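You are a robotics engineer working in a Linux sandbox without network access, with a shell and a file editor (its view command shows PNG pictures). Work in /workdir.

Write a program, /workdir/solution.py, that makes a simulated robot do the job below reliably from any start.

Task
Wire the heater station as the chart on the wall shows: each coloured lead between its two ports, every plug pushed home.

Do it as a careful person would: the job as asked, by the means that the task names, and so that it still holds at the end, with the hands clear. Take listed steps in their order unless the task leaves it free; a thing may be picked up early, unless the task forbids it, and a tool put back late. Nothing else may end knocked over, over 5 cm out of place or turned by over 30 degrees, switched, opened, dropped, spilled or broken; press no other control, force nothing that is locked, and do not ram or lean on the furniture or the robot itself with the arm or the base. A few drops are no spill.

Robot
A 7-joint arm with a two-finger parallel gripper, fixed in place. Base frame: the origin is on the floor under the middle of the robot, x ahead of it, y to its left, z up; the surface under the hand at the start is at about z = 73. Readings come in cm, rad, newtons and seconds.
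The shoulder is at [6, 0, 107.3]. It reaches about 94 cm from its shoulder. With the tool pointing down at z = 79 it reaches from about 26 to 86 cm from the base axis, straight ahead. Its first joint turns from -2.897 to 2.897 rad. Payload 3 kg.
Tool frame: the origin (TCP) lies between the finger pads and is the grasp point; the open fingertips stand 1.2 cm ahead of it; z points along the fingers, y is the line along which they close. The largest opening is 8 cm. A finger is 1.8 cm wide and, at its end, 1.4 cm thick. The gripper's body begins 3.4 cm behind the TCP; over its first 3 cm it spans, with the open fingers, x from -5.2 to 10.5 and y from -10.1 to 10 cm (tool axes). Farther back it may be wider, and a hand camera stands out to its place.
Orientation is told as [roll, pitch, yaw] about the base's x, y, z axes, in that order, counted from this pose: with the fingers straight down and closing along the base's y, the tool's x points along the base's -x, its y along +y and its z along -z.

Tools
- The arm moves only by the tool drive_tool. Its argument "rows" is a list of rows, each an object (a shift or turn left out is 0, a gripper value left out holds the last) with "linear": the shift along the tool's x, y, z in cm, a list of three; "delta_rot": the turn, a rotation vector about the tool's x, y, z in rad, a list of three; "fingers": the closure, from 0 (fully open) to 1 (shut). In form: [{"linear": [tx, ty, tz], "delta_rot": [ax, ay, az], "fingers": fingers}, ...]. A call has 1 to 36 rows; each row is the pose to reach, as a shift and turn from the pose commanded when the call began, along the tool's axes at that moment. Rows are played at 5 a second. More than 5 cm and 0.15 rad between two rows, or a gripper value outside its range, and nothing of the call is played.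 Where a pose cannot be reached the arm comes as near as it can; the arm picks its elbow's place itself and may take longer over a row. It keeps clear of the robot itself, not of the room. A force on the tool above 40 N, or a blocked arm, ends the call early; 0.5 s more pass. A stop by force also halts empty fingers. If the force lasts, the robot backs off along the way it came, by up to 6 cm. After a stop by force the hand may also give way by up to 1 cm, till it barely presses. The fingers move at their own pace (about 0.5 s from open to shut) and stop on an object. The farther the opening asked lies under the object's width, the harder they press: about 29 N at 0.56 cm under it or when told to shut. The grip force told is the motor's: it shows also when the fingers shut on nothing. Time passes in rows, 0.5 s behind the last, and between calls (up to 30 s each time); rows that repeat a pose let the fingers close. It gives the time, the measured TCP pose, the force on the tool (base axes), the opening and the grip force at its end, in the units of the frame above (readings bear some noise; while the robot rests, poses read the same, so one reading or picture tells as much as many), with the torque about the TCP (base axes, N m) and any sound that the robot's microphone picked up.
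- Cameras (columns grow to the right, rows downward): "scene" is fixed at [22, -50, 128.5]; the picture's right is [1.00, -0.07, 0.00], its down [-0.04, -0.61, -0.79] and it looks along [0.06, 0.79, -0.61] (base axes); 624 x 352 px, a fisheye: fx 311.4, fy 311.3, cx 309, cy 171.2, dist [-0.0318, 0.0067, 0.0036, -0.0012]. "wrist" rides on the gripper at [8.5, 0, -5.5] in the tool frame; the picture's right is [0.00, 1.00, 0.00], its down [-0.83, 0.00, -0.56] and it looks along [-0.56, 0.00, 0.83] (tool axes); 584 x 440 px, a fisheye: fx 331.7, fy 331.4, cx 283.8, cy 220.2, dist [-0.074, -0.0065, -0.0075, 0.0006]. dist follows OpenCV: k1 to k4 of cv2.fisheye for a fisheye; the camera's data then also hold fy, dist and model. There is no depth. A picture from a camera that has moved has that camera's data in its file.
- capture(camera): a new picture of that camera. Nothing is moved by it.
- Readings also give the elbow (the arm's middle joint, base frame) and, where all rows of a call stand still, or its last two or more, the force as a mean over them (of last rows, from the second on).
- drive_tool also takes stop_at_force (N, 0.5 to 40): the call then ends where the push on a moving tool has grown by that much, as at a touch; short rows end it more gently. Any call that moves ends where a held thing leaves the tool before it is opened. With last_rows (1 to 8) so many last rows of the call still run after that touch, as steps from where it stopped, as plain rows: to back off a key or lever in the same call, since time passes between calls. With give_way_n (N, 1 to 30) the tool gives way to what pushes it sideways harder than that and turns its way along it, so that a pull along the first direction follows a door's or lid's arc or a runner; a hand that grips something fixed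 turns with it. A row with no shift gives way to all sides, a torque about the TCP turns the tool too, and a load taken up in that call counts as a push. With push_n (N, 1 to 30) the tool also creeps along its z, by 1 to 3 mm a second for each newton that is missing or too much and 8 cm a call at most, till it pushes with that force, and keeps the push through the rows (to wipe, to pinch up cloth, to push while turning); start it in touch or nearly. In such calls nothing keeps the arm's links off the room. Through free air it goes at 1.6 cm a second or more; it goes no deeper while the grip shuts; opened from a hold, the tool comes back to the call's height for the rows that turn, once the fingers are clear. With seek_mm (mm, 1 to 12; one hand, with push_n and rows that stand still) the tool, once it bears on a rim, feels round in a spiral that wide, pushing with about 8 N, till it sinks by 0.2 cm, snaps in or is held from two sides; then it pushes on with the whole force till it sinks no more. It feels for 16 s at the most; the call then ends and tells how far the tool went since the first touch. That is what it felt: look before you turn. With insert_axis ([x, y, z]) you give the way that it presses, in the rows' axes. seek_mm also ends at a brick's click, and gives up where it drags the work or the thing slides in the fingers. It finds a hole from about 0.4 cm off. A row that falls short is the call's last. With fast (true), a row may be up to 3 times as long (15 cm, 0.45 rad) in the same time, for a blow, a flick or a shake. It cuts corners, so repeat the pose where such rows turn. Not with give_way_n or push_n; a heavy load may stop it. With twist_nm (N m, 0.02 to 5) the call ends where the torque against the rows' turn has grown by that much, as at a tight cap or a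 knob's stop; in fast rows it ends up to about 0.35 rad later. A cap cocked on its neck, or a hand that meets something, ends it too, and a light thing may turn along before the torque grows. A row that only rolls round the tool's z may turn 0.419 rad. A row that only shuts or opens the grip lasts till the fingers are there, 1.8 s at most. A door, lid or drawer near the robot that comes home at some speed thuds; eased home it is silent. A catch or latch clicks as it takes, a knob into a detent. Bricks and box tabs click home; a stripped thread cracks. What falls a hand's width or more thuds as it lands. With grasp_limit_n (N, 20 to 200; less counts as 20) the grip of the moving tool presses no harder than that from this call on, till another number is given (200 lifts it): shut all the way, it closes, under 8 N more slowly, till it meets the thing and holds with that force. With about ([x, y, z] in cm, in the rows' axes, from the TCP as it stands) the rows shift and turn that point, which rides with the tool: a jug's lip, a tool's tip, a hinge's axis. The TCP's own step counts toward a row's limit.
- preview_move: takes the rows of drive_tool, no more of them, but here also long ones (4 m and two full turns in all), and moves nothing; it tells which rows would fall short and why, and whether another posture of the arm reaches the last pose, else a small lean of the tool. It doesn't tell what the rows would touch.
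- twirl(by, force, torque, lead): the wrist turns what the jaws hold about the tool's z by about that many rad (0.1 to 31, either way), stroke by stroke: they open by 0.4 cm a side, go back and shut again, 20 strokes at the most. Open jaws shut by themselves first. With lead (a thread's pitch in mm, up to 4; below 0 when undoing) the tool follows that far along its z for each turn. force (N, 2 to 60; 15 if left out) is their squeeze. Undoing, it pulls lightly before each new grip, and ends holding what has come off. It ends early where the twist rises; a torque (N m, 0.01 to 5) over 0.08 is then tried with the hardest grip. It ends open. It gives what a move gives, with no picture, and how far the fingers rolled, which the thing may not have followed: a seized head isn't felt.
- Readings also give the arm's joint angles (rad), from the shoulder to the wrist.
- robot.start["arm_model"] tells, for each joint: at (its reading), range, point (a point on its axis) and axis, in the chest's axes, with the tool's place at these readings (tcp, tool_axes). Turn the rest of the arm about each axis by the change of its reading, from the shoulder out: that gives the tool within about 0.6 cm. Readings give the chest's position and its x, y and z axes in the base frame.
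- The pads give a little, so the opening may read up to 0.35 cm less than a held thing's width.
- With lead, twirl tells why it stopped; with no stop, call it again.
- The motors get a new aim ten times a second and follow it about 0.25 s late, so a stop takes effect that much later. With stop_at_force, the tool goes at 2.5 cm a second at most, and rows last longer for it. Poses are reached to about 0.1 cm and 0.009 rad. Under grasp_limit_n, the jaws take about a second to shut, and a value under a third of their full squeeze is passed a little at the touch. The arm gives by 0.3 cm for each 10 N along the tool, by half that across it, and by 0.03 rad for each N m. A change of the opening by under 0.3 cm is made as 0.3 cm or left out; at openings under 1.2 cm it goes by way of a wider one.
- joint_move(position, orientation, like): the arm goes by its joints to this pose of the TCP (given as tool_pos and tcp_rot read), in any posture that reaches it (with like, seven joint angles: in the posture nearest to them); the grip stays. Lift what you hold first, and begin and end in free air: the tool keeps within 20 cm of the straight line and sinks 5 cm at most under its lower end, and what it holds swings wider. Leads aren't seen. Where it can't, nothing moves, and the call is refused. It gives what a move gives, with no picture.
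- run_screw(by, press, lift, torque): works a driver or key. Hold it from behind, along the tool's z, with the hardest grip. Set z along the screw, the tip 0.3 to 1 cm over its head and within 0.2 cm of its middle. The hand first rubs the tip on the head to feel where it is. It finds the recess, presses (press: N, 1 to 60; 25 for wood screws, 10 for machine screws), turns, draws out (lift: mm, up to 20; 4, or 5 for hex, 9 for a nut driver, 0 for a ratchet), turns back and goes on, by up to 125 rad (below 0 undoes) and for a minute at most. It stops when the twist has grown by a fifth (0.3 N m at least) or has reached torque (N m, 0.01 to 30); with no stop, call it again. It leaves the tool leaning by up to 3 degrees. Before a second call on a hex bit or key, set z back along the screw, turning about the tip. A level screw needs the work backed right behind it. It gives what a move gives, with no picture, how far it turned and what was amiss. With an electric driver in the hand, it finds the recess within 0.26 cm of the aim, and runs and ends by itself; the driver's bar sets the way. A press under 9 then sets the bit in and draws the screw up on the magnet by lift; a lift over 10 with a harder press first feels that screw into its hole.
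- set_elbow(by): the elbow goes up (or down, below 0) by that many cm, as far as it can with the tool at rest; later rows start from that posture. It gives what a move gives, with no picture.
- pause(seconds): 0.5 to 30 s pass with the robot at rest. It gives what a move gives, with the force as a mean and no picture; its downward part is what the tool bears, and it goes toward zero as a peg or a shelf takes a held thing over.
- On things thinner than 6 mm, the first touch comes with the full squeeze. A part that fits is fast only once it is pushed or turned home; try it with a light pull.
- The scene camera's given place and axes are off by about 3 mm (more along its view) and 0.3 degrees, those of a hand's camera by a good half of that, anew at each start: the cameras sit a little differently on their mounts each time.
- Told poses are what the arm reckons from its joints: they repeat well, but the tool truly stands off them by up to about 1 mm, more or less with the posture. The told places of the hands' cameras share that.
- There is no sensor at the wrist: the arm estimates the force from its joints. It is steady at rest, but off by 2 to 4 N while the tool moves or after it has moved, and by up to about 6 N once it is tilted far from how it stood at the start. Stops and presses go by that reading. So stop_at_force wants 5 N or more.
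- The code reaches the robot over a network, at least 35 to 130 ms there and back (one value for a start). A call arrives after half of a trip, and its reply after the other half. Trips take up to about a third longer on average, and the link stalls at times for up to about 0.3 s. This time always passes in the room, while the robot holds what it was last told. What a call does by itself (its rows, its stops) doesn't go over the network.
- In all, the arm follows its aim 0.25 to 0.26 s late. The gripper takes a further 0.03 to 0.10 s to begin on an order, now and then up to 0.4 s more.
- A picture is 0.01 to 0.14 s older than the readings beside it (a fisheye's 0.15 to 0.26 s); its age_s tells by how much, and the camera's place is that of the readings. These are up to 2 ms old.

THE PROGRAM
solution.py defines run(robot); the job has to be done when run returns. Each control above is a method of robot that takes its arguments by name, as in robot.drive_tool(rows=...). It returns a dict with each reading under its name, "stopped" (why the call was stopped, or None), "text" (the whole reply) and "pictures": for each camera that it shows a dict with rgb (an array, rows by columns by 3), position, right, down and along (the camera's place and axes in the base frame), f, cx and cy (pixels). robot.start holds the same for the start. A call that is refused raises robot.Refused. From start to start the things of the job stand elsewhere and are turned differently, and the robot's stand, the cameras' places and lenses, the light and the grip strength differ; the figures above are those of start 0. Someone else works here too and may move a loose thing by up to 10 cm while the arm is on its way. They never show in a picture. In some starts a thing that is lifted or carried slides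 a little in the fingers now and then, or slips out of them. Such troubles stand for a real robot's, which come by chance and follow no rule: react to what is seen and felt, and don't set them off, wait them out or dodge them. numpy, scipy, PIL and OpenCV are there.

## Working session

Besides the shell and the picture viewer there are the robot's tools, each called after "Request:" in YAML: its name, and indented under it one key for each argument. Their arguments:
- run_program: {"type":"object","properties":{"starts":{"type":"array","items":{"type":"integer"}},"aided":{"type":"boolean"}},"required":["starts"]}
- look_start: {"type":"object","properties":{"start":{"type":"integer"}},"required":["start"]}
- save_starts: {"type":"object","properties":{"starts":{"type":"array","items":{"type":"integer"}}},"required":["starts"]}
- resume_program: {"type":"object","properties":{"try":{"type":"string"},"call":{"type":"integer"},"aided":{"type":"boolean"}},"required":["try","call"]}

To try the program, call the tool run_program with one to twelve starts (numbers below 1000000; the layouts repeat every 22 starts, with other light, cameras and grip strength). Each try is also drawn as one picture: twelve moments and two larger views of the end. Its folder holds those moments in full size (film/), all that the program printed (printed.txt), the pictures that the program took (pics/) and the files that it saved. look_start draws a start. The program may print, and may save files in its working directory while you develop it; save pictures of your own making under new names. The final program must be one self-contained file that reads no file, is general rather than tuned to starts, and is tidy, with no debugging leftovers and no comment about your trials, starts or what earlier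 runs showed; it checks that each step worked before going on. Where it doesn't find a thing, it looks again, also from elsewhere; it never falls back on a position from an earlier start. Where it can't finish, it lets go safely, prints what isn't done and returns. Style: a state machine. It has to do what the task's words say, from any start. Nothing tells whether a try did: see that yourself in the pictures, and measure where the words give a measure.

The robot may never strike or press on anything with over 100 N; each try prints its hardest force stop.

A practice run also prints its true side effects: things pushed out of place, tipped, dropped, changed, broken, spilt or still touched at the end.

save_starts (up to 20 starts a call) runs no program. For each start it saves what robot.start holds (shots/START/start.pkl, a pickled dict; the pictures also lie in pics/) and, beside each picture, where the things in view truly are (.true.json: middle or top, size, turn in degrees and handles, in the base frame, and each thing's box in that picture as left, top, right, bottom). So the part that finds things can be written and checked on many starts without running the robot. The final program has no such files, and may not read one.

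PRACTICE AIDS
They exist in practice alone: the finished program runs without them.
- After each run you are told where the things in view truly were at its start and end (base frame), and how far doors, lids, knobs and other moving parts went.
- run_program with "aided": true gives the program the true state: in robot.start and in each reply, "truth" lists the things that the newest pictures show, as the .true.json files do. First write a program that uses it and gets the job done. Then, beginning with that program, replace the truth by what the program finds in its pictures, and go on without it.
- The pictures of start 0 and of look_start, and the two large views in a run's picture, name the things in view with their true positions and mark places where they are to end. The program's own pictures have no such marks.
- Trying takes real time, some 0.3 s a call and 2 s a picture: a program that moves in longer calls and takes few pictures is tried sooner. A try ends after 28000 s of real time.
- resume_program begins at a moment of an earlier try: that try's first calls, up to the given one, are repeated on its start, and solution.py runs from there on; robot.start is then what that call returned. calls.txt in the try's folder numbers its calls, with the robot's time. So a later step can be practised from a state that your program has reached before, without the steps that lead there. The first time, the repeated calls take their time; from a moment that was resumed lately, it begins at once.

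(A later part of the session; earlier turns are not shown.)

```bash
cd /workdir/dev && sed -n 1,430p p2_job.py
```

```text
# ---------------------------------------------------------------- the arm

class Stopped(Exception):
    """A move did not reach its end."""


def bearing(points):
    return np.arctan2(points[..., 1], points[..., 0])


def swivel(points, headings):
    """How far the wrist is turned from the middle of its range at these headings."""
    return wrap(headings - bearing(points) - SWIVEL_MIDDLE)


@dataclass
class Pose:
    """The TCP's place, the way the hand faces, how far the fingers lean that way, and its roll."""
    place: np.ndarray
    heading: float
    tilt: float = TILT
    roll: float = 0.0

    @property
    def axes(self):
        return Rotation.from_euler("ZXY", [self.heading, self.roll, -self.tilt]).as_matrix() @ DOWNWARD

    @property
    def values(self):
        """The pose as numbers, with the heading unwrapped to the wrist's range."""
        heading = bearing(self.place) + SWIVEL_MIDDLE + swivel(self.place, self.heading)
        return np.r_[self.place, heading, self.tilt, self.roll]

    @property
    def stretch(self):
        """The distance from the shoulder to the wrist."""
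        along, span = self.axes[:, 2], self.place - SHOULDER
        return np.hypot(span @ along - WRIST_BACK, np.linalg.norm(np.cross(span, along)) - WRIST_ASIDE)

    def moved(self, shift):
        return replace(self, place=self.place + shift)

    def at_height(self, height):
        return self.moved((TABLE + height - self.place[2]) * UP)

    def in_reach(self):
        return (abs(swivel(self.place, self.heading)) < SWIVEL_RANGE
                and distance(self.place, 0) > 31 and self.stretch < MAX_STRETCH)

    def drawn_in(self):
        """The pose, brought so far towards the robot that the arm reaches it with ease."""
        pose = self
        while pose.stretch > EASY_STRETCH and distance(pose.place, 0) > 40:
            pose = pose.moved(-direction(bearing(pose.place)))
        return pose


class Arm:
    """Moves to poses in the base frame and keeps the latest reading."""

    def __init__(self, robot):
        self.robot, self.reading = robot, robot.start
        self.closed = self.clicked = False

    @property
    def place(self):
        return np.array(self.reading["tool_pos"], float)

    @property
    def axes(self):
        return Rotation.from_euler("xyz", self.reading["tcp_rot"]).as_matrix() @ DOWNWARD

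    @property
    def pose(self):
        heading, roll, lean = Rotation.from_matrix(self.axes @ DOWNWARD).as_euler("ZXY")
        return Pose(self.place, heading, -lean, roll)

    @property
    def width(self):
        return self.reading["grip_width"]

    @property
    def holding(self):
        return self.closed and self.width > EMPTY_WIDTH

    def path(self, poses, step, turn):
        """The way through these poses in short even steps."""
        path, last = [], self.pose.values
        for pose in poses:
            change = pose.values - last
            count = int(max(np.linalg.norm(change[:3]) / step, np.linalg.norm(change[3:]) / turn)) + 1
            path += [last + change * (k + 1) / count for k in range(count)]
            last = path[-1]
        return [Pose(values[:3], *values[3:]) for values in path]

    def rows(self, path):
        """The path in the tool's axes; the rotation vectors run on past half a turn."""
        back, last, rows = self.axes.T, np.array([0.0, 0.0, 0.0, 1.0]), []
        for pose in path:
            turn = Rotation.from_matrix(back @ pose.axes).as_quat()
            last = turn * np.copysign(1, turn @ last)
            size = np.linalg.norm(last[:3]) + 1e-12
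            rows.append({"linear": (back @ (pose.place - self.place)).tolist(),
                         "delta_rot": (last[:3] * 2 * np.arctan2(size, last[3]) / size).tolist()})
        return rows

    def drive(self, rows, **options):
        self.reading = self.robot.drive_tool(rows=rows, **options)
        self.clicked |= any(word in str(self.reading.get("heard")) for word in ("snap", "click"))
        return not self.reading["stopped"]

    def can_follow(self, *poses):
        rows = self.rows(self.path(poses, 25.0, 0.6))
        return "would fall short" not in self.robot.preview_move(rows=rows[:MAX_ROWS])["text"]

    def move(self, *poses, step=4.0, turn=0.12, **options):
        path = self.path(poses, step, turn)
        while path:
            part = list(takewhile(lambda pose: abs(pose.heading - path[0].heading) < 2.6, path[:MAX_ROWS]))
            path = path[len(part):]
            if not self.drive(self.rows(part), **options):
                raise Stopped(self.reading["stopped"])
        if np.linalg.norm(self.place - poses[-1].place) > 2.0:
            raise Stopped("the arm fell short of its aim")

    def nudge(self, shift):
        """Shift the tool a little, and return the force on it once it rests."""
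        shift = self.axes.T @ shift
        self.drive([{"linear": (part * shift).tolist()} for part in (0.5, 1, 1, 1)])
        return np.array(self.reading.get("mean force", self.reading["force"]), float)

    def open(self, opening):
        self.closed = False
        self.drive([{"fingers": 1 - opening / FULL_OPENING}] * 3)

    def close(self):
        self.closed = True
        self.drive([{"fingers": 1.0}] * 4)

    def raise_elbow(self):
        """Bring a sagging elbow back up, before it drifts to where joints run out."""
        _, lean, roll, *_ = self.reading["joint angles"]
        if lean > 0.2 and abs(roll) > 0.2:
            with suppress(self.robot.Refused):
                self.robot.set_elbow(by=20.0)
                self.reading = self.robot.pause(seconds=0.5)

    def unwind(self):
        """Swing the arm back into its upright plane if it has drifted from it; needs free air."""
        if (np.abs(self.reading["joint angles"])[[2, 4]] > [0.4, 1.3]).any():
            like = EASY_POSTURE.copy()
            like[0], like[6] = bearing(self.place), bearing(self.place) - self.pose.values[3]
            with suppress(self.robot.Refused):
                self.reading = self.robot.joint_move(position=self.reading["tool_pos"],
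                                                     orientation=self.reading["tcp_rot"], like=like.tolist())


# ---------------------------------------------------------------- choosing holds and places

def usual_grip(pitch):
    """Where the barrel's middle lies in the tool frame after a good grasp."""
    return GRIP_SETBACK * barrel_axis(pitch) + 0.8 * barrel_axis(pitch + np.pi / 2)


@dataclass
class Station:
    """The ports from left to right, the colour wanted in each, and those that are filled."""
    face: Face
    ports: list
    colours: tuple = ()
    filled: set = field(default_factory=set)

    @property
    def half(self):
        return self.face.side(self.ports[0])

    def ports_of(self, colour):
        return [index for index, wanted in enumerate(self.colours) if wanted == colour]

    def is_due(self, colour, loose):
        """Whether this lead's turn has come: inner leads go first, the supply lead last."""
        left, right = self.ports_of(colour)
        return not any(colour == SUPPLY_COLOUR or left < min(self.ports_of(other)) < max(self.ports_of(other)) < right
                       and other != SUPPLY_COLOUR for other in loose if other != colour)

    def open_ports(self, colour):
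        return [index for index in self.ports_of(colour) if index not in self.filled]

    def anchor(self, colour):
        """The port that this lead is tied to, if any."""
        return next((self.ports[index] for index in self.ports_of(colour) if index in self.filled), None)

    def drop(self, colour):
        """How far this lead hangs down from the hand, judged by the span it is cut for."""
        return distance(*(self.ports[index] for index in self.ports_of(colour))) + SPARE_LENGTH

    def plug_in_pose(self, index, gap, centre, pitch):
        """The pose that puts a held barrel on a port's axis, so far off the face.

        For a far port the hand rolls round that axis, towards the robot.
        """
        port, normal = self.ports[index], self.face.normal
        for roll in np.copysign(np.linspace(0, MAX_ROLL, 9), port[1]):
            pose = Pose(port - BARREL / 2 * normal, self.face.heading, pitch, roll)
            pose = pose.moved(-pose.axes @ centre)
            if pose.stretch < EASY_STRETCH:
                break
        return pose.moved(-gap * normal)

    def tilt_for(self, index):
        """How far the fingers have to lean on a plug to reach this port with it."""
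        stretch = self.plug_in_pose(index, 0, usual_grip(TILT), TILT).stretch
        return TILT if stretch < EASY_STRETCH else MAX_TILT

    def room(self, pose):
        """The hand's least distance from the units, the seated plugs and the bench's ends."""
        points = pose.place + HAND @ pose.axes.T
        sides, depths = self.face.side(points), self.face.depth(points)
        for index in self.filled:
            depths = depths - (BARREL + 2 * RELIEF) * (np.abs(sides - self.face.side(self.ports[index])) < 2.5)
        return min(depths.min(), self.half + BENCH_MARGIN - np.abs(sides).max())

    def handy(self, points, depth):
        """Whether plugs could be picked up at these points, so far from the face at least."""
        depths = self.face.depth(points)
        return ((depths > depth) & (depths < WORK_DEPTH) & (distance(points, 0) > 37)
                & (np.abs(self.face.side(points)) < self.half + BENCH_MARGIN - 11))


@dataclass
class Hold:
    """A way to take a lead: by a plug, or by the cord so far from a plug."""
    colour: str
    pose: Pose
    plug: Plug = None
    forward: bool = True
    away: float = 0.0
    opening: float = GRIP_OPENING
    cost: float = 0.0

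    @property
    def ready(self):
        """Whether the plug would point ahead, so that it can be plugged in."""
        return self.plug is not None and self.forward

    def resembles(self, other):
        return (distance(self.pose.place, other.pose.place) < 2
                and abs(wrap(self.pose.heading - other.pose.heading)) < 0.6)


def plug_pose(plug, forward, tilt):
    """The pose that takes this plug; the fingers follow its slope part of the way."""
    height = max(plug.centre[2] - TABLE - RADIUS[plug.colour] - 0.15, 0) + PLUG_GRIP_HEIGHT
    place = plug.centre - GRIP_SETBACK * plug.axis * forward
    tilt = min(tilt + np.clip(0.5 * plug.pitch, -0.08, 0.08) * forward, MAX_TILT)
    return Pose(place, plug.heading + np.pi * (not forward), tilt).at_height(height)


class Bench:
    """The loose leads as a plan shows them; margin is the room that the fingers are to have."""

    def __init__(self, plan, station, margin):
        self.plan, self.station, self.margin = plan, station, margin
        self.plugs = {}
        for colour in COLOURS:
            seated = [station.ports[index] for index in station.ports_of(colour) if index in station.filled]
            found = [plug for plug in plan.plugs(colour) if all(distance(plug.centre, port) > 5 for port in seated)]
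            self.plugs[colour] = found[:2 - len(seated)]
            for plug in self.plugs[colour] if colour != "white" else ():
                plan.erase("white", plug.pin)
        self.spots = {colour: plan.spots(colour) for colour in COLOURS}

    def crowds(self, colour, wired):
        """Whether this lead lies where the loop of another one would bury it."""
        station, face = self.station, self.station.face
        left, right = (face.side(station.ports[index]) for index in station.ports_of(wired))

        def count(points, depth):
            sides = face.side(points)
            return ((face.depth(points) < depth) & (sides < left + 8) & (sides > right - 8)).sum()

        centres = np.reshape([plug.centre for plug in self.plugs[colour]], (-1, 3))
        return count(centres, LOOP_DEPTH + 5) > 0 or count(self.spots[colour], LOOP_DEPTH - 3) > 60

    def covers(self, upper, lower):
        """Whether one lead lies across another in several places."""
        if min(len(self.spots[upper]), len(self.spots[lower])) == 0 or upper == lower:
            return False
        crossings = self.plan.crossings(upper, lower)
        return crossings > 1 and crossings > self.plan.crossings(lower, upper)

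    def touches(self, colour, other):
        """Whether this lead comes close to the other one."""
        spots = self.spots[colour]
        return colour != other and len(spots) > 0 and self.plan.at(self.plan.clearance([other]), spots).min() < 2.5

    def finger_room(self, hold):
        """The fingers' least distance from all that they are not meant to close on."""
        pose, plug = hold.pose, hold.plug
        frame = np.array([direction(pose.heading), direction(pose.heading + np.pi / 2)])
        bodies = [other.body for plugs in self.plugs.values() for other in plugs if other is not plug]
        foreign = np.concatenate([self.spots[c] for c in COLOURS if c != hold.colour] + bodies)
        if plug is not None:
            foreign = foreign[distance(foreign[:, None], plug.pin).min(1) > 0.6]
        ahead, across = np.abs((foreign - pose.place) @ frame.T - [0.4, 0]).T
        room = np.maximum(ahead - 0.9, across - hold.opening / 2 - FINGER).min(initial=3.0)
        ahead, across = np.abs((self.spots[hold.colour] - pose.place) @ frame.T - [0.4, 0]).T
        beside = np.abs(across - (hold.opening + FINGER) / 2) - FINGER / 2
        outside = across > (RADIUS[hold.colour] + 0.7 if plug else hold.opening / 2 - 0.1)
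        return min(room, np.maximum(ahead - 0.9, beside)[outside].min(initial=3.0))

    def rated(self, hold):
        """The hold with its best opening and its cost, or None if the hand has no room for it."""
        room = self.station.room(hold.pose)
        if (room < 1.2 or not hold.pose.in_reach()) and hold.pose.tilt < MAX_TILT:
            return self.rated(replace(hold, pose=replace(hold.pose, tilt=MAX_TILT), cost=hold.cost + 1))
        if room < 0.5 + min(self.margin, 0) / 3 or not hold.pose.in_reach():
            return None
        cost = hold.cost + 2 * ramp(room, 3, 0) + 3 * ramp(
            abs(swivel(hold.pose.place, hold.pose.heading)), 2.1, SWIVEL_RANGE)
        narrow = 2 * (RADIUS[hold.colour] if hold.plug else CORD_RADIUS + 0.05) + NARROW_PLAY
        options = []
        for opening, extra in ((GRIP_OPENING, 0.0), (narrow, 0.9)):
            fingers = self.finger_room(replace(hold, opening=opening))
            if fingers >= self.margin:
                options.append(replace(hold, opening=opening, cost=cost + extra + 6 * ramp(fingers, 1.2, -1.2)))
        return min(options, key=lambda option: option.cost, default=None)

    def plug_holds(self, colour):
        tilt = self.station.tilt_for(self.station.open_ports(colour)[-1])
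        holds = [self.rated(Hold(colour, plug_pose(plug, forward, tilt), plug, forward, cost=3.0 * (not forward)))
                 for plug in self.plugs[colour] for forward in (True, False)]
        return sorted(filter(None, holds), key=lambda hold: hold.cost)

    def cord_holds(self, colour):
        """Holds on the cord; those near a plug come first, as they unfold the lead."""
        holds, tied = [], self.station.anchor(colour) is not None
        for point, along in zip(*self.plan.cord(colour)):
            plug = min(self.plugs[colour], key=lambda p: distance(p.centre, point), default=None)
            away = distance(plug.centre, point) if plug else 12.0
            if tied and self.station.face.depth(point) < 10 and away >= 12:
                continue
            for skew, flip in product(np.linspace(-0.66, 0.66, 7), (0.0, np.pi)):
                ahead = direction(along + skew + flip)
                pose = Pose(point + 0.2 * ahead, along + skew + flip).at_height(CORD_GRIP_HEIGHT)
                forward = plug is None or (plug.centre - point) @ ahead > 0
                cost = 10 + (0.6 if tied else 0.25) * abs(away - 6) + 3 * abs(skew)
                holds.append(self.rated(Hold(colour, pose, None, forward, away, cost=cost)))
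        return sorted(filter(None, holds), key=lambda hold: hold.cost)

    def crowding(self, colour, points, reach):
        """How much other leads, and above all their plugs, are in the way at each point."""
        others = [other for other in COLOURS if other != colour]
        crowding = ramp(self.plan.at(self.plan.clearance(others), points), reach, 0) ** 2
        return crowding + sum(ramp(distance(points, plug.centre), reach, 2) for c in others for plug in self.plugs[c])

    def lane(self, colour):
        """The right end and the left end of a free strip to lay this lead on."""
        station, length = self.station, self.station.drop(colour)
        side, depth, heading = (v.ravel() for v in np.meshgrid(
            np.arange(-50, 50, 2.5), np.arange(FRONT_DEPTH, WORK_DEPTH, 1.5), np.radians(np.arange(60, 121, 6))))
        steps = np.linspace(-0.5, 0.5, 25)[:, None] * length
        lanes = station.face.at(side, depth, 0)[:, None] + steps * direction(heading + station.face.heading)[:, None]
        crowding = self.crowding(colour, lanes, 7.0)
        cost = (crowding.mean(1) + 0.5 * crowding[:, [0, 1, 2, -3, -2, -1]].mean(1)
                + 5 * (~station.handy(lanes, FRONT_DEPTH)).mean(1) + 0.002 * np.abs(side - station.face.side(
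                    np.mean([station.ports[index] for index in station.ports_of(colour)], axis=0))))
        return lanes[np.argmin(cost)][[0, -1]]

    def landing(self, colour, port, reach, short=0.0):
        """A spot so far from a port for the loose plug, and its heading from the port.

        The bench is to be free round it, where the plug may come to lie so much short of it.
        """
        headings = self.station.face.heading + np.radians(np.arange(110, 221, 3))
        steps = np.r_[np.linspace(0.5, 0.8, 5) * reach, reach - short + np.linspace(-4, 4, 5)]
        lines = np.r_[port[:2], TABLE] + steps[:, None] * direction(headings)[:, None]
        turns = np.abs(swivel(lines[:, -3], headings))
        crowding = self.crowding(colour, lines, 6.0 + short)
        cost = (0.3 * crowding.mean(1) + crowding[:, -5:].mean(1) + ramp(turns, 1.7, 2.9)
                + 5 * (~self.station.handy(lines[:, -4:], min(FRONT_DEPTH, 0.55 * reach))).mean(1)
                + 0.1 * np.abs(headings - np.radians(150)))
        best = headings[np.argmin(cost)]
        return np.r_[port[:2], TABLE] + reach * direction(best), best


# ---------------------------------------------------------------- the job

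class State(Enum):
    CALIBRATE = auto()
    FIND_PORTS = auto()
    READ_CHART = auto()
    SURVEY = auto()
    GRASP = auto()
    LAY_ASIDE = auto()
    CARRY = auto()
    AIM = auto()
    PUSH = auto()
    RELEASE = auto()
    CHECK_PORT = auto()
    INSPECT = auto()
    RECOVER = auto()
    FINISH = auto()
    DONE = auto()


class Job:
    """The state machine; each state is the method of its name and returns the next state."""

    def __init__(self, robot):
        self.robot, self.arm = robot, Arm(robot)
        self.shift, self.balance = np.zeros(3), np.ones(3)
        self.station = self.bench = self.hold = None
        self.port = None            # index of the port that is being filled
        self.grip = None            # the held barrel's middle in the tool frame, and its pitch
        self.tries = Counter()
        self.tail = None            # where the rest of the held lead lies
        self.failed = []            # holds that did not work
        self.idle = 0               # surveys in a row that found nothing to pick up

    def run(self):
        state = State.CALIBRATE
        while state is not State.DONE:
            try:
                state = getattr(self, state.name.lower())()
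            except (Stopped, self.robot.Refused) as trouble:
                print(f"{state.name} was cut short: {trouble}")
                state = State.RECOVER if self.again("trouble", MAX_TROUBLES) else State.FINISH
```

```bash
cd /workdir/dev && sed -n 430,855p p2_job.py; cat dbg.py; cat build.sh; cat rp.py; cat summ.py; cat ed.py
```

```text
                state = State.RECOVER if self.again("trouble", MAX_TROUBLES) else State.FINISH

    def again(self, what, limit):
        """Count one more try at something, and tell whether it is within the limit."""
        self.tries[what] += 1
        return self.tries[what] <= limit

    def look(self, *poses):
        if poses:
            self.arm.move(*poses, *poses[-1:] * 3)
            self.arm.raise_elbow()
        picture = self.robot.capture(camera="wrist")["pictures"]["wrist"]
        return View(picture, self.shift, self.balance, self.arm.width)

    def before(self, side, depth, height, tilt=TILT):
        """The pose that faces the units from this place."""
        face = self.station.face
        return Pose(face.at(side, depth, height), face.heading, tilt)

    def calibrate(self):
        """Find the hand camera's true place and its colour cast."""
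        self.arm.open(FULL_OPENING)
        views = [self.look(Pose(np.array([54.0, y, TABLE + 31]), 0.0, SURVEY_TILT)) for y in (-15, 0, 15)]
        self.shift = np.median([camera_shift(view) for view in views], axis=0)
        x, y = np.meshgrid(np.arange(40.0, 62), np.arange(-25.0, 25))
        colours, free = views[1].warp(np.stack([x, y, np.full_like(x, TABLE)], -1))
        grey = np.median(colours[free], axis=0)
        self.balance = grey / grey.mean()
        return State.FIND_PORTS

    def find_ports(self):
        """Find the line of the units from above, then their ports from close by."""
        if not self.again("ports", 4):
            return State.FINISH
        offset = LOOK_OFFSETS[self.tries["ports"] - 1]
        found = find_foot_line([self.look(Pose(np.array([54.0 - offset, y + offset, TABLE + 31]), 0.0, SURVEY_TILT))
                                for y in (28, 0, -28)])
        if found is None:
            return State.FIND_PORTS
        face, half = found
        poses = [Pose(face.at(side + offset, 8 + abs(offset) / 2, 13), face.heading)
                 for side in np.linspace(-max(half, 36), max(half, 36), 9)]
        face, ports = locate_ports([self.look(pose) for pose in poses], face)
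        self.arm.move(Pose(face.at(half, 22, 30), face.heading))
        if len(ports) != PORT_COUNT:
            return State.FIND_PORTS
        self.station = Station(face, ports)
        return State.READ_CHART

    def read_chart(self):
        """Read the chart until two views agree."""
        readings = Counter()
        for offset, tilt in product(LOOK_OFFSETS, (0.65, 0.8)):
            view = self.look(self.before(offset, 13 + abs(offset) / 2, 34, tilt))
            colours = read_chart(view, self.station.face)
            readings[colours] += 1
            if colours and readings[colours] == 2:
                self.station.colours = colours
                print("The chart shows, from left to right:", ", ".join(colours))
                return State.SURVEY
        return State.FINISH

    def look_over_bench(self):
        """A plan of the whole bench; after fruitless surveys from elsewhere, and less choosy."""
        station, face, arm = self.station, self.station.face, self.arm
        offset = LOOK_OFFSETS[self.idle % len(LOOK_OFFSETS)]
        arm.move(arm.pose.at_height(max(arm.place[2] - TABLE, 14)))
        arm.raise_elbow()
        sides = np.linspace(-1.1, 1.1, 4) * station.half * np.copysign(1, -face.side(arm.place)) + 2 * offset
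        poses = [self.before(side, 28 + offset, 32, SURVEY_TILT) for side in sides]
        arm.move(poses[0])
        arm.open(FULL_OPENING)
        views = [self.look(), self.look(poses[1])]
        arm.unwind()
        views += [self.look(pose) for pose in poses[2:]]
        reach = station.half + BENCH_MARGIN
        corners = face.at([-reach, reach, -reach, reach], [0, 0, WORK_DEPTH + 10, WORK_DEPTH + 10], 0)
        margin = 0.25 - 0.4 * max(self.idle - 1, 0)
        return Bench(Plan(views, corners.min(0), corners.max(0), 0.1, face), station, margin)

    def approach(self, pose):
        """The way from above the bench to a pose that overlooks this one."""
        face, above = self.station.face, pose.moved(HOVER * UP)
        side = np.clip(face.side(pose.place), -self.station.half - 5, self.station.half + 5)
        return Pose(face.at(side, max(face.depth(pose.place), 18), 27), pose.heading), above

    def best_hold(self, holds):
        """The cheapest of these holds that has not failed too often and that the arm can get to."""
        def failures(hold):
            return sum(hold.resembles(old) for old in self.failed)

        previews = 0
        for hold in sorted(holds, key=lambda hold: hold.cost + 2 * failures(hold)):
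            if failures(hold) < 2 + self.idle // 3 and previews < 12:
                previews += 1
                if self.arm.can_follow(*self.approach(hold.pose), hold.pose):
                    return hold
                self.failed += [hold] * 2
        return None

    def choose(self, loose):
        """The next hold, and whether it is for plugging in rather than for laying aside."""
        bench, station = self.bench, self.station
        tied = [c for c in loose if station.anchor(c) is not None]
        due = tied or [c for c in loose if station.is_due(c, loose)]
        covering = {c: [other for other in loose if other not in tied and bench.covers(other, c)] for c in loose}
        blocking = {c: [other for other in loose if other != c and self.tries[other, "aside"] < 2 and not tied
                        and (other in covering[c] or bench.crowds(other, c))] for c in due}

        def to_wire(colours):
            return self.best_hold([hold for c in colours for hold in bench.plug_holds(c) if hold.ready])

        def to_move(colours):
            def surcharge(colour):
                wirable = colour in due and any(hold.ready for hold in bench.plug_holds(colour))
                return 12 * len(covering[colour]) + 4 * self.tries[colour, "aside"] + 20 * wirable

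            colours = {c for c in colours if self.tries[c, "aside"] < 12}
            colours |= {c for lower in colours for c in covering[lower] if self.tries[c, "aside"] < 3}
            return self.best_hold([replace(hold, cost=hold.cost + extra) for c in colours for extra in [surcharge(c)]
                                   for hold in bench.plug_holds(c) + bench.cord_holds(c)])

        seen = [c for c in due if bench.plugs[c] or self.idle]
        steps = ((to_wire, [c for c in due if not blocking[c]]),
                 (to_move, sum(blocking.values(), [])),
                 (to_wire, due),
                 (to_move, seen),
                 (to_move, [c for c in loose if self.idle and any(bench.touches(c, other) for other in due)]),
                 (to_wire, [c for c in loose if self.idle > 4 and c != SUPPLY_COLOUR]))
        for find, colours in steps:
            hold = find(colours)
            if hold is not None:
                return hold, find is to_wire
        return None, False

    def survey(self):
        """Look over the bench and choose what to pick up, and for what."""
        loose = [colour for colour in COLOURS if self.station.open_ports(colour)]
        if not loose or self.idle >= MAX_IDLE_SURVEYS or not self.again("surveys", MAX_SURVEYS):
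            return State.INSPECT
        self.port, self.bench = None, self.look_over_bench()
        self.hold, wiring = self.choose(loose)
        if self.hold is None:
            self.idle += 1
            return State.SURVEY
        if wiring:
            self.port = self.station.open_ports(self.hold.colour)[-1]
        self.tail = np.median(np.vstack([self.bench.spots[self.hold.colour], self.hold.pose.place]), axis=0)
        return State.GRASP

    def confirm_hold(self):
        """Look at the chosen hold from close by; return it corrected, or None if it is gone."""
        hold = self.hold
        high, above = self.approach(hold.pose)
        self.arm.move(high)
        self.arm.unwind()
        upper = self.look(above)
        plan = Plan([upper], hold.pose.place - 11, hold.pose.place + 11, 0.06, self.station.face,
                    RADIUS[hold.colour] if hold.plug else CORD_RADIUS)
        near = Bench(plan, self.station, self.bench.margin - 0.35)
        holds = filter(hold.resembles, (near.plug_holds if hold.plug else near.cord_holds)(hold.colour))
        new = next(holds, None)
        if new is None:
            return None
        self.arm.open(new.opening)
        close = new.pose.moved(3.5 * UP)
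        self.arm.move(close, stop_at_force=GUARD)
        if new.plug is None:
            return replace(new, forward=hold.forward, away=hold.away)
        for views in ([upper, self.look(close)], [upper]):
            plug, share = fit_lying_plug(views, new.plug)
            if share > 0.4 and distance(plug.centre, new.plug.centre) < 1.0 and plug.centre[2] > new.plug.centre[2] - 0.2:
                return replace(new, pose=plug_pose(plug, new.forward, new.pose.tilt), plug=plug)
        return new

    def sink_to(self, pose):
        """Go down to a pose at the bench, the last bit by feel; tell how far above it the hand stays."""
        arm = self.arm
        arm.move(pose.moved(1.6 * UP), step=0.5, stop_at_force=GUARD)
        rest = arm.nudge(np.zeros(3))
        for height in (1.2, 0.8, 0.5, 0.2, 0.0):
            push = (arm.nudge(pose.place + height * UP - arm.place) - rest)[2]
            if push > 6:
                arm.nudge(0.02 * push * UP)
                break
        return arm.place[2] - pose.place[2]

    def grasp(self):
        """Close on the chosen plug or cord, and check the width."""
        arm = self.arm
        self.failed.append(self.hold)
        hold = self.confirm_hold()
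        if hold is None:
            print(f"The {self.hold.colour} lead is not as it was seen from above.")
            return State.SURVEY
        self.hold = hold
        if self.sink_to(hold.pose) > 0.45:
            print(f"Something is in the way of the fingers at the {hold.colour} lead.")
            return State.SURVEY
        arm.close()
        if not (self.has_plug() if hold.plug else EMPTY_WIDTH < arm.width < 0.9):
            print(f"The fingers missed the {hold.colour} lead.")
            arm.open(hold.opening)
            return State.SURVEY
        self.failed.pop()
        self.idle = 0
        if self.port is None:
            return State.LAY_ASIDE
        self.grip = arm.axes.T @ (hold.plug.centre - arm.place) * [1, 0, 1], hold.pose.tilt - hold.plug.pitch
        return State.CARRY

    def has_plug(self):
        return -0.35 < self.arm.width - 2 * RADIUS[self.hold.colour] < 0.1

    def hoist(self, goal):
        """Lift the held lead until it hangs free, and bring it over a goal."""
        arm, start = self.arm, self.arm.pose
        middle = (start.place + self.tail) / 2
        middle = middle * np.clip(distance(middle, 0), 42, 62) / distance(middle, 0)
        heading = bearing(middle) + SWIVEL_MIDDLE + 0.7 * swivel(start.place, start.heading)
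        clear = start.moved(6 * UP - 2 * self.station.face.normal)
        full = min(self.station.drop(self.hold.colour) + 3, MAX_LIFT)
        ways = [[pose.at_height(full - less).drawn_in() for pose in (Pose(middle, heading), goal)]
                for less in (0, 5, 10)]
        top, there = next((way for way in ways if arm.can_follow(clear, *way)), ways[1])
        arm.move(clear, top, stop_at_force=GUARD)
        arm.move(there, step=1.6, turn=0.08)
        arm.unwind()

    def lift_tied(self, anchor):
        """Lift the loose end of a tied lead off the bench, giving it slack."""
        start = self.arm.pose
        slack = (anchor - start.place) * ramp(distance(anchor, start.place), 18, 30) * 0.1
        return start.moved(6 * UP + slack * [1, 1, 0] - self.station.face.normal)

    def lay_aside(self):
        """Lay the held lead out straight where it can be picked up by its plugs."""
        arm, hold = self.arm, self.hold
        anchor, turn = self.station.anchor(hold.colour), np.pi * (not hold.forward)
        self.port = None
        self.tries[hold.colour, "aside"] += 1
        if anchor is None:
            start, end = self.bench.lane(hold.colour)[::1 if hold.forward else -1]
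            way = bearing(end - start)
            self.hoist(Pose(start + HANG_OFFSET * direction(way), way + turn))
            down = Pose(end, way + turn)
            arm.move(down.at_height(6), step=1.6)
        else:
            reach = max(self.station.drop(hold.colour) - 7 - 1.2 * hold.away, 16)
            spot, way = self.bench.landing(hold.colour, anchor, reach)
            down = Pose(spot, way + turn)
            near = down.moved(-6 * direction(way)).at_height(12)
            arm.move(self.lift_tied(anchor), near, down.at_height(6), stop_at_force=GUARD)
        self.put_down(down)
        return State.SURVEY

    def put_down(self, pose):
        with suppress(Stopped):
            self.arm.move(pose.at_height(PLUG_GRIP_HEIGHT + 0.7), step=0.4, stop_at_force=GUARD)
        self.arm.open(GRIP_OPENING)

    def carry(self):
        """Bring the held plug before its port; a loose other end is laid on a free spot."""
        arm, station, face = self.arm, self.station, self.station.face
        colour, port = self.hold.colour, self.station.ports[self.port]
        anchor = station.anchor(colour)

        def passing(heading):
            turn = abs(Pose(port, heading).values[3] - face.heading)
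            return Pose(face.at(face.side(port), 9 + 4.2 * turn, 10 + turn), heading)

        if anchor is None:
            spot, way = self.bench.landing(colour, port, station.drop(colour) - 4, short=5.0)
            self.hoist(Pose(spot - HANG_OFFSET * direction(way), way + np.pi))
            self.tail = (spot + port) / 2
            arm.move(passing(way + np.pi), passing(face.heading), step=1.6, turn=0.08)
        else:
            heading = bearing(port) + SWIVEL_MIDDLE + np.clip(
                arm.pose.values[3] - bearing(port) - SWIVEL_MIDDLE, -2.3, 2.3)
            arm.move(self.lift_tied(anchor), passing(heading), passing(face.heading), stop_at_force=GUARD)
        arm.raise_elbow()
        self.tries["aims"] = 0
        return State.AIM

    def plug_in_pose(self, gap):
        return self.station.plug_in_pose(self.port, gap, *self.grip)

    def gap(self):
        """How far the held barrel is off the face."""
        return self.station.face.depth(self.arm.place + self.arm.axes @ self.grip[0]) - BARREL / 2

    def aim(self):
        """Measure how the plug sits in the fingers, and line it up with the port."""
        arm, colour = self.arm, self.hold.colour
        if not self.has_plug() or not self.again("aims", 3):
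            return State.RECOVER
        self.grip = self.grip[0], np.clip(self.grip[1], *PITCH_RANGE)
        arm.move(self.plug_in_pose(PIN[colour] + 1.5 + 0.7 * self.tries["aims"]), stop_at_force=GUARD)
        centre, pitch, share = fit_held_plug(self.look(), colour, *self.grip)
        if share < 0.5:
            return State.AIM
< truncated lines 302-333 >
... enter its port.")
        arm.move(arm.pose.moved((self.gap() - pin - 2) * normal), step=0.5)
        return State.AIM

    def release(self):
        """Let go of the plug and rise clear of it."""
        arm = self.arm
        arm.open(GRIP_OPENING)
        arm.move(arm.pose.moved(5 * UP - 0.7 * self.station.face.normal), step=1.0)
        return State.CHECK_PORT

    def seated_gap(self, index):
        """How far the plug in this port stands off the face, or None if none is seen there."""
        station, gaps = self.station, []
        port, colour = station.ports[index], station.colours[index]
        for side, depth in ((0, 3.5), (1.5, 6), (-1.5, 5)):
            view = self.look(self.before(station.face.side(port) + side, depth, 13))
            gap, share = fit_seated_plug(view, colour, port, station.face)
            if share > 0.55:
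                gaps.append(gap)
            if min(gaps, default=np.inf) < HOME_GAP:
                break
        return min(gaps, default=None)

    def check_port(self):
        """See that the plug is home; if it stands proud, take it again for another push."""
        arm, station = self.arm, self.station
        colour, gap = station.colours[self.port], self.seated_gap(self.port)
        if gap is None and not arm.clicked:
            print(f"No {colour} plug is in port {self.port + 1}.")
            station.filled.discard(self.port)
            return State.SURVEY
        station.filled.add(self.port)
        pushed = arm.clicked or self.tries["push", self.port] > 0
        if gap is None or (gap < HOME_GAP and pushed) or not self.again(("push", self.port), 3):
            return State.SURVEY
        arm.open(GRIP_OPENING)
        tilt = station.tilt_for(self.port)
        self.grip = usual_grip(tilt), tilt
        self.hold = Hold(colour, self.plug_in_pose(gap))
        arm.move(self.hold.pose.moved(5 * UP))
        arm.move(self.hold.pose, step=0.4, stop_at_force=GUARD)
        arm.close()
        return State.PUSH

    def inspect(self):
        """Look at every plug once more, since later work may have pulled at it."""
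        for index in sorted(self.station.filled):
            gap = self.seated_gap(index)
            if (gap is None or gap > HOME_GAP) and self.again(("inspect", index), 2):
                self.port, self.arm.clicked = index, False
                return State.CHECK_PORT
            if gap is None or gap > HOME_GAP:
                self.station.filled.discard(index)
        return State.FINISH

    def recover(self):
        """After any trouble: set down what is held, get clear, and look afresh."""
        arm = self.arm
        if arm.holding and self.port is not None and self.station.face.depth(arm.place) < 3 + PIN[self.hold.colour] - 1:
            return State.RELEASE
        if arm.holding and self.port is not None:
            return State.LAY_ASIDE
        self.let_go()
        if self.station is None:
            return State.FIND_PORTS
        return State.SURVEY if self.station.colours else State.READ_CHART

    def let_go(self):
        """Set down whatever is held and rise from the bench."""
        arm = self.arm
        if arm.holding:
            self.put_down(arm.pose)
        arm.open(max(arm.width, GRIP_OPENING))
        arm.move(arm.pose.at_height(max(arm.place[2] - TABLE, 14)), step=2.0)

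    def finish(self):
        """Bring the hand clear and say what is not done."""
        with suppress(Stopped, self.robot.Refused):
            self.let_go()
            self.arm.move(Pose(np.array(self.robot.start["tool_pos"]), 0.0, 0.0))
        if self.station is None:
            print("Not done: the ports were not found, so nothing is wired.")
        elif not self.station.colours:
            print("Not done: the chart could not be read, so nothing is wired.")
        else:
            missing = [f"the {colour} plug is not home in port {index + 1} from the left"
                       for index, colour in enumerate(self.station.colours) if index not in self.station.filled]
            print("Not done: " + "; ".join(missing) + "." if missing else "All leads are wired as the chart shows.")
        return State.DONE


def run(robot):
    Job(robot).run()


# ---- development tail
import pickle as _pk, time as _tm
np.set_printoptions(suppress=True, precision=2, linewidth=200)
_LOG = open('dbg.txt', 'w', buffering=1)
_N = [0, 0.0]
def dbg(*a): print(f'[{_N[0]} {_N[1]:.0f}s]', *a, file=_LOG)
_print = print
def print(*a, **k):
    _print(*a, **k)
    if 'file' not in k: dbg('PRINT', *a)
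class _Spy:
    def __init__(s, r): s.r = r; s.start = r.start; s.Refused = r.Refused; s.log = []
    def __getattr__(s, name):
        def call(**kw):
            out = getattr(s.r, name)(**kw); _N[0] += 1; _N[1] = out.get('time', _N[1])
            keep = {k: v for k, v in out.items() if k != 'pictures'}
            keep['call'] = (name, kw); keep['n'] = _N[0]; s.log.append(keep)
            if name == 'preview_move':
                if 'fall short' in out['text']: dbg('   preview', out['text'][:260].replace('\n', ' '))
            elif name != 'capture':
                if out.get('stopped') or out.get('heard') or name != 'drive_tool' or 'seek_mm' in kw:
                    dbg('   ', name, 'stopped:', str(out.get('stopped'))[:200], 'heard:', out.get('heard'), out['tool_pos'], out['force'], out['grip_width'], out['joint angles'])
            return out
        return call
def _wrapf(name, show):
    f = globals()[name]
    def g(*a, **k):
        r = f(*a, **k); dbg('  ', name, show(r, a)); return r
    globals()[name] = g
_wrapf('fit_held_plug', lambda r, a: f'{a[1]} centre {r[0]} exp {a[2]} pitch {np.degrees(r[1]):.1f} exp {np.degrees(a[3]):.1f} share {r[2]:.2f}')
_wrapf('fit_seated_plug', lambda r, a: f'{a[1]} gap {r[0]:.2f} share {r[1]:.2f}')
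_wrapf('fit_lying_plug', lambda r, a: f'{r[0].colour} {r[0].centre} h {np.degrees(r[0].heading):.0f} p {np.degrees(r[0].pitch):.1f} share {r[1]:.2f} from {a[1].centre} {np.degrees(a[1].heading):.0f}')
_wrapf('locate_ports', lambda r, a: f'{r[0]}\n{np.array(r[1]).T}')
_wrapf('find_foot_line', lambda r, a: r)
def _wrapm(cls, name, show):
    f = getattr(cls, name)
    def g(s, *a, **k):
        r = f(s, *a, **k); dbg('  ', name, show(s, r, a)); return r
    setattr(cls, name, g)
def _hs(h): return h and f'{h.colour} {"plug" if h.plug else "cord"} fwd={h.forward} {h.pose.place} h {np.degrees(wrap(h.pose.heading)):.0f} cost {h.cost:.1f} o {h.opening:.1f}'
_cov = Bench.covers
def _c2(s, a, b):
    r = _cov(s, a, b)
    if r: dbg('   covers', a, b)
    return r
Bench.covers = _c2
_wrapm(Bench, 'lane', lambda s, r, a: r[:, :2].ravel())
_wrapm(Bench, 'landing', lambda s, r, a: f'{r[0][:2]} {np.degrees(r[1]):.0f}')
_wrapm(Job, 'sink_to', lambda s, r, a: f'{r:.2f} {s.arm.place} j {s.arm.reading["joint angles"]}')
_wrapm(Job, 'look_over_bench', lambda s, r, a: ' '.join(f'{c}:' + ','.join(f'({p.centre[0]:.0f} {p.centre[1]:.0f} h{np.degrees(p.heading):.0f} s{p.score:.1f})' for p in ps) for c, ps in r.plugs.items() if s.station.open_ports(c)))
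_nudge = Arm.nudge
_TR = []
def _n2(s, shift):
    f = _nudge(s, shift); _TR.append((s.place, f, s.clicked)); return f
Arm.nudge = _n2
def _state(name):
    f = getattr(Job, name)
    def g(s):
        _TR.clear(); t = _tm.process_time(); r = f(s); extra = ''
        if name == 'survey' and r is State.GRASP: extra = f'{_hs(s.hold)} port {s.port}'
        if name == 'grasp': extra = f'w {s.arm.width} fz ' + ' '.join(f'{q[1][2] - _TR[0][1][2]:.0f}' for q in _TR)
        if name == 'calibrate': extra = f'{s.shift} {s.balance}'
        if name == 'push':
            off = s.gap() + s.arm.place[0]
            extra = ' '.join(f'{off - q[0][0]:.2f}:{(_TR[0][1] - q[1])[0]:.0f}{"*" * q[2]}' for q in _TR) + f' lat {(_TR[-2][1] - _TR[0][1])[1:]}'
        dbg(name.upper(), '->', r.name, extra, f'cpu {_tm.process_time() - t:.1f}')
        return r
    setattr(Job, name, g)
for _s in State:
    if _s is not State.DONE: _state(_s.name.lower())
def run(robot):
    spy = _Spy(robot); job = Job(spy)
    try: job.run()
    finally:
        st = job.station
        _pk.dump({'log': spy.log, 'shift': job.shift, 'balance': job.balance,
                  'station': st and (st.face.point, st.face.heading, st.ports, st.colours)}, open('log.pkl', 'wb'))
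#!/bin/bash
cd /workdir/dev
cat p1_vision.py p2_job.py > sol.py
if [ "$1" = final ]; then cp sol.py ../solution.py; else cat sol.py dbg.py > ../solution.py; fi
python -c "import sol" && python -m pyflakes sol.py 2>/dev/null; wc -l sol.py
from sol import *
import pickle,json,glob
from PIL import Image
np.set_printoptions(suppress=True,precision=2,linewidth=190)
def save(f,im): cv2.imwrite(f,np.ascontiguousarray(np.clip(im,0,255).astype(np.uint8)[...,::-1]))
class Run:
    def __init__(s,name):
        s.dir=f'/workdir/runs/{name}'; d=pickle.load(open(s.dir+'/log.pkl','rb')); s.__dict__.update(d)
        files=sorted(glob.glob(s.dir+'/pics/*wrist.png'),key=lambda f:int(f.split('/')[-1].split('_')[0]))[1:]
        caps=[r for r in s.log if r['call'][0]=='capture']
        s.nv=3 if name.startswith('011') else 4
        s.files={r['n']:f for r,f in zip(caps,files)}
        if s.station: s.st=Station(Face(*s.station[:2]),s.station[2],s.station[3])
    def width(s,n):
        return next((r['grip_width'] for r in s.log[:n][::-1] if 'grip_width' in r),8.0)
    def view(s,n):
        f=s.files[n]; j=json.load(open(f[:-4]+'.json')); j['rgb']=np.array(Image.open(f).convert('RGB'))
        return View(j,s.shift,s.balance,s.width(n))
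    def between(s,a,b): return [n for n in s.files if a<=n<=b]
    def show(s,ns,cols=3,sc=0.7,out='a.png'):
        ims=[]
        for n in ns:
            im=cv2.resize(cv2.imread(s.files[n])[::-1,::-1].copy(),None,fx=sc,fy=sc,interpolation=cv2.INTER_AREA if sc<1 else cv2.INTER_CUBIC)
            cv2.putText(im,str(n),(5,18),0,.6,(0,255,255),1); ims.append(im)
        while len(ims)%cols: ims.append(ims[0]*0)
        cv2.imwrite(out,np.vstack([np.hstack(ims[i:i+cols]) for i in range(0,len(ims),cols)]))
    def moves(s,a,b):
        for r in s.log[a-1:b]:
            if 'tool_pos' in r: print(r['n'],r['time'],r['call'][0],len(r['call'][1].get('rows',[])),r['tool_pos'],r['tcp_rot'],'F',r['force'],'w',r['grip_width'],r['joint angles'],r['stopped'] or '')
    def bench(s,n,filled=()):
        ns=[k for k in s.files if k<=n][-s.nv:]; st=s.st; st.filled=set(filled); face=st.face
        reach = st.half + BENCH_MARGIN
        corners = face.at([-reach, reach, -reach, reach], [0, 0, WORK_DEPTH + 10, WORK_DEPTH + 10], 0)
        V=[s.view(k) for k in ns]; p=Plan(V,corners.min(0),corners.max(0),0.1,face); p.views=V
        return Bench(p,st,0.25)
    def local(s,n,place,h=0.65,filled=()):
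        V=[s.view(n)]; s.st.filled=set(filled); place=np.array(place,float); p=Plan(V,place-11,place+11,0.06,s.st.face,h); p.views=V
        return Bench(p,s.st,-0.1)
COL={'red':(255,0,0),'blue':(0,80,255),'yellow':(255,255,0),'green':(0,255,0),'white':(255,255,255)}
def draw(b,both=True):
    p=b.plan; im,_=mosaic(p.views,p.points); lay=np.zeros_like(im)
    for c in COLOURS:
        lay+=p.layers[c][...,None]*np.array(COL[c])*0.35+p.mask(c,1.5)[...,None]*np.array(COL[c])*0.65
    lay[~p.seen]=(60,0,60)
    im=np.ascontiguousarray(np.clip(im*1.2,0,255).astype(np.uint8))
    for c,ps in b.plugs.items():
        for q in ps:
            a,e=[tuple(np.round((v[:2]-p.low)/p.cell).astype(int)[::-1]) for v in (q.centre,q.centre+3*q.axis)]
            cv2.arrowedLine(im,a,e,(255,0,255),1)
    return np.vstack([im[::-1,::-1],lay[::-1,::-1]]) if both else im[::-1,::-1]
def overlay(v,c,cw,ax,S=3,box=(170,130,130),gain=1.5):
    im=np.clip(v.rgb*gain,0,255).astype(np.uint8); im=cv2.resize(im,None,fx=S,fy=S,interpolation=cv2.INTER_CUBIC)
    for cl,_,_ in plug_bodies(c,cw,ax):
        for p in along_outline(v,cl,30)[0]: cv2.circle(im,tuple(np.round((p+.5)*S-.5).astype(int)),1,(255,0,255),-1)
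    u=(v.project(cw)*S).astype(int)+300; im=np.pad(im,((300,300),(300,300),(0,0)))
    return im[u[1]-box[0]:u[1]+box[1],u[0]-box[2]:u[0]+box[2]][::-1,::-1]
def held(r,n,c,pitch=20):
    v=r.view(n); T=np.radians(pitch); exp=0.5*barrel_axis(T)+(1.58-RADIUS[c])*barrel_axis(T+np.pi/2)
    cen,p,share=fit_held_plug(v,c,exp,T); print(n,c,cen,round(np.degrees(p),1),round(share,2))
    return overlay(v,c,v.tool_place+v.tool_axes@cen,v.tool_axes@barrel_axis(p))
def seated(r,n,i):
    v=r.view(n); c=r.st.colours[i]; port=r.st.ports[i]; gap,share=fit_seated_plug(v,c,port,r.st.face); print(n,c,round(gap,2),round(share,2))
    return overlay(v,c,port-(1.5+gap)*r.st.face.normal,r.st.face.normal)
def grid(ims,cols,f='a.png'):
    ims=list(ims)
    while len(ims)%cols: ims.append(ims[0]*0)
    save(f,np.vstack([np.hstack(ims[i:i+cols]) for i in range(0,len(ims),cols)]))
import re,sys,glob
for pat in sys.argv[1:]:
  for d in sorted(glob.glob(f'/workdir/runs/{pat}*')):
    print('==',d.split('/')[-1]); line=''
    for l in open(d+'/dbg.txt'):
        m=re.match(r'\[(\d+) (\d+)s\] +(.*)',l)
        if not m: continue
        n,t,b=m.groups()
        g=re.match(r'SURVEY -> GRASP (\w+) (\w+) fwd=(\w+) \[ *(\S+) +(\S+) .* h (\S+) cost (\S+) o (\S+) port (\w+)',b)
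        if g:
            if line: print(line)
            line=f"{n} {g[1]} {g[2]}{'' if g[3]=='True' else '-back'} {float(g[4]):.0f},{float(g[5]):.0f} h{g[6]} c{g[7]}{' n' if g[8]!='2.8' else ''} >{'aside' if g[9]=='None' else g[9]}"
        elif b.startswith('SURVEY -> SURVEY'): line+=f' IDLE@{n}'
        elif b.startswith('covers'): line+=' cov:'+''.join(w[0] for w in b.split()[1:])
        elif b.startswith('PRINT') and 'chart shows,' not in b: line+=f' !{n} '+b[6:70]
        elif b.startswith('fit_held'):
            g=re.search(r'pitch (\S+) exp (\S+) share (\S+)',b); line+=f' p{float(g[1]):.0f}/{float(g[2]):.0f}'+(f' s{g[3]}' if float(g[3])<0.6 else '')
        elif b.startswith('PUSH'):
            f=[int(x) for x in re.findall(r':(-?\d+)',b)]; line+=f" F{max(f)}{'*' if '* lat' in b else ' NOSNAP'}"
        elif b.startswith('fit_seated'):
            g=re.search(r'gap (\S+) share (\S+)',b)
            if float(g[1])>0.2 or float(g[2])<0.6: line+=f' gap@{n} {g[1]}/{g[2]}'
        elif b.startswith('preview'): line+=' pv'
        elif 'stopped:' in b and 'stopped: None' not in b: line+=f' STOP@{n}'
        elif 'heard:' in b and not re.search(r'heard: (None|snap)',b): line+=f' HEARD@{n} '+b.split('heard:')[1][:20]
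        elif b.startswith('FINISH'): line+=f' END {t}s'
    print(line.replace(' pv pv pv',' pv3'))
def cut(s,a,b,new):
    i=s.index(a); j=s.index(b,i) if b else len(s)
    return s[:i]+new+s[j:]
def rep(s,a,b):
    assert s.count(a)==1,(s.count(a),a)
    return s.replace(a,b)
class F:
    def __init__(s,f): s.f=f; s.s=open(f).read()
    def __enter__(s): return s
    def __exit__(s,t,*a):
        if t is None: open(s.f,'w').write(s.s)
    def cut(s,a,b,new): s.s=cut(s.s,a,b,new)
    def rep(s,a,b): s.s=rep(s.s,a,b)
```

```bash
cd /workdir/dev && sed -n 725,768p p2_job.py; python summ.py 013_start19 | cut -c1-260 | head -20; python summ.py 013_start17 | cut -c1-260; ls ../runs | tail -30; nproc
```

```text
            return State.RECOVER
        self.grip = self.grip[0], np.clip(self.grip[1], *PITCH_RANGE)
        arm.move(self.plug_in_pose(PIN[colour] + 1.5 + 0.7 * self.tries["aims"]), stop_at_force=GUARD)
        centre, pitch, share = fit_held_plug(self.look(), colour, *self.grip)
        if share < 0.5:
            return State.AIM
        if abs(pitch - self.grip[1]) < 0.04:
            turned, pitch = pitch, (pitch + self.grip[1]) / 2
            centre = centre + BARREL / 2 * (barrel_axis(pitch) - barrel_axis(turned))
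        ahead, lower = centre @ barrel_axis(pitch), centre @ barrel_axis(pitch + np.pi / 2)
        self.grip = centre * [1, 0, 1], np.clip(pitch, *PITCH_RANGE)
        firm = -0.05 < ahead < 1.6 and lower < 1.45
        if not (firm and abs(self.grip[1] - pitch) < 0.03 and self.plug_in_pose(0).in_reach()):
            print(f"The {colour} plug sits badly in the fingers.")
            return State.RECOVER
        arm.move(self.plug_in_pose(PIN[colour] + 1.0), step=0.5)
        arm.move(self.plug_in_pose(PIN[colour] + 0.5))
        return State.PUSH

    def push(self):
        """Push the plug in step by step until it snaps home; feel for the hole if it meets the rim."""
        arm, normal, pin = self.arm, self.station.face.normal, PIN[self.hold.colour]
        rest, push, sought = arm.nudge(np.zeros(3)), 0.0, False
        arm.clicked = False
        while push < (SEAT_FORCE if arm.clicked else PUSH_FORCE) and self.gap() > -0.7 and self.has_plug():
            if push > RIM_FORCE and self.gap() > pin - 0.35:
                if sought:
                    break
                sought = True
                arm.drive([{"linear": [0, 0, 0]}] * 3, push_n=15, seek_mm=5, insert_axis=(arm.axes.T @ normal).tolist())
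            force = rest - arm.nudge(np.clip((PUSH_FORCE + 2 - push) / 80, 0.08, 0.3) * normal)
            push = force @ normal
            if arm.reading["stopped"] or np.linalg.norm(force - push * normal) > SIDE_FORCE:
                break
        if arm.clicked or self.gap() < pin / 2 or not self.has_plug():
            arm.nudge(-0.012 * max(push, 0) * normal)
            return State.RELEASE
        print(f"The {self.hold.colour} plug did not enter its port.")
        arm.move(arm.pose.moved((self.gap() - pin - 2) * normal), step=0.5)
        return State.AIM

    def release(self):
        """Let go of the plug and rise clear of it."""
        arm = self.arm
== 013_start19
57 green plug-back 64,32 h90 c3.0 >aside
95 blue plug-back 69,12 h73 c6.3 >aside
129 yellow plug 64,-19 h90 c2.1 >2 p20/20 F16*
184 yellow plug 53,35 h148 c0.0 >1 p20/20 F18*
242 red cord 68,-13 h55 c10.9 >aside
274 red plug 59,-17 h-90 c0.0 >3 p19/20 F21*
339 red plug 59,35 h135 c0.0 >0 p20/20 F21*
402 green plug 36,3 h125 c0.0 >7 p19/20 F15*
457 green plug 62,2 h83 c0.0 >6 p21/22 F19*
514 blue plug 43,38 h83 c0.0 >8 p19/20 F18*
581 blue plug-back 42,-14 h7 c7.0 >aside !604 SURVEY was cut short: the arm fell short of its aim !610 SURVEY was cut short: the arm fell short of its aim !616 SURVEY was cut short: the arm fell short of its aim !622 SURVEY was cut short: the arm fell short of
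== 013_start17
 cov:bg
57 white plug 61,-22 h-73 c0.0 >aside cov:bg
101 blue plug 67,3 h-68 c0.5 >aside
137 yellow plug 55,-40 h112 c1.6 >2 p14/21 F15*
193 yellow cord-back 59,17 h-16 c11.1 >aside
222 yellow plug 61,22 h149 c0.0 >1 p18/21 s0.56 F16*
276 red plug 68,-17 h83 c1.7 >3 p20/20 F14*
336 red plug-back 44,-1 h33 c3.0 >aside
372 red plug 55,27 h130 c0.0 >0 p19/20 F19*
436 green plug 52,13 h167 c1.6 >7 p15/20 s0.56 F18*
488 green cord-back 55,-42 h13 c10.9 >aside
519 green plug 63,-10 h125 c0.0 >6 p19/20 F15*
567 blue plug 43,-50 h-107 c0.0 >8 p17/20 F30*
641 blue plug 49,-54 h-110 c0.0 >5 p20/22 F22*
700 white plug 54,1 h82 c0.0 >9 p32/28 s0.36 p32/28 s0.44 p32/28 s0.41
754 white plug 43,-49 h-108 c0.0 >9 p25/25 F15*
809 white plug 47,-8 h103 c0.0 >4 p22/23 s0.47 p22/23 s0.45 p22/23 s0.39
850 white plug 44,-6 h128 c0.0 >4 p23/25 s0.36 p31/25 s0.22 p31/25 s0.23
891 white plug 44,-6 h128 c0.0 >4 p31/25 s0.20 p31/25 s0.25 p31/25 s0.23
932 white plug 44,-6 h128 c0.0 >4 p24/24 s0.39 p24/24 s0.30 p24/24 s0.41
973 white plug 44,-6 h128 c0.0 >4 p24/25 s0.39 p24/25 s0.39 p24/25 s0.36
1014 white plug 44,-6 h127 c0.0 >4 p31/25 s0.27 p24/25 s0.42 p31/25 s0.42
1055 white plug 44,-6 h128 c0.0 >4 p24/25 s0.50 F19* !1118 All leads are wired as the chart shows. END 2123s
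002_start1
004_start2
005_start2
006_start0
006_start1
006_start4
006_start5
007_start2
008_start2
009_start0
010_start0
010_start1
011_start0
011_start1
012_start1
012_start4
012_start5
012_start7
013_start10
013_start13
013_start14
013_start17
013_start19
013_start21
2
```

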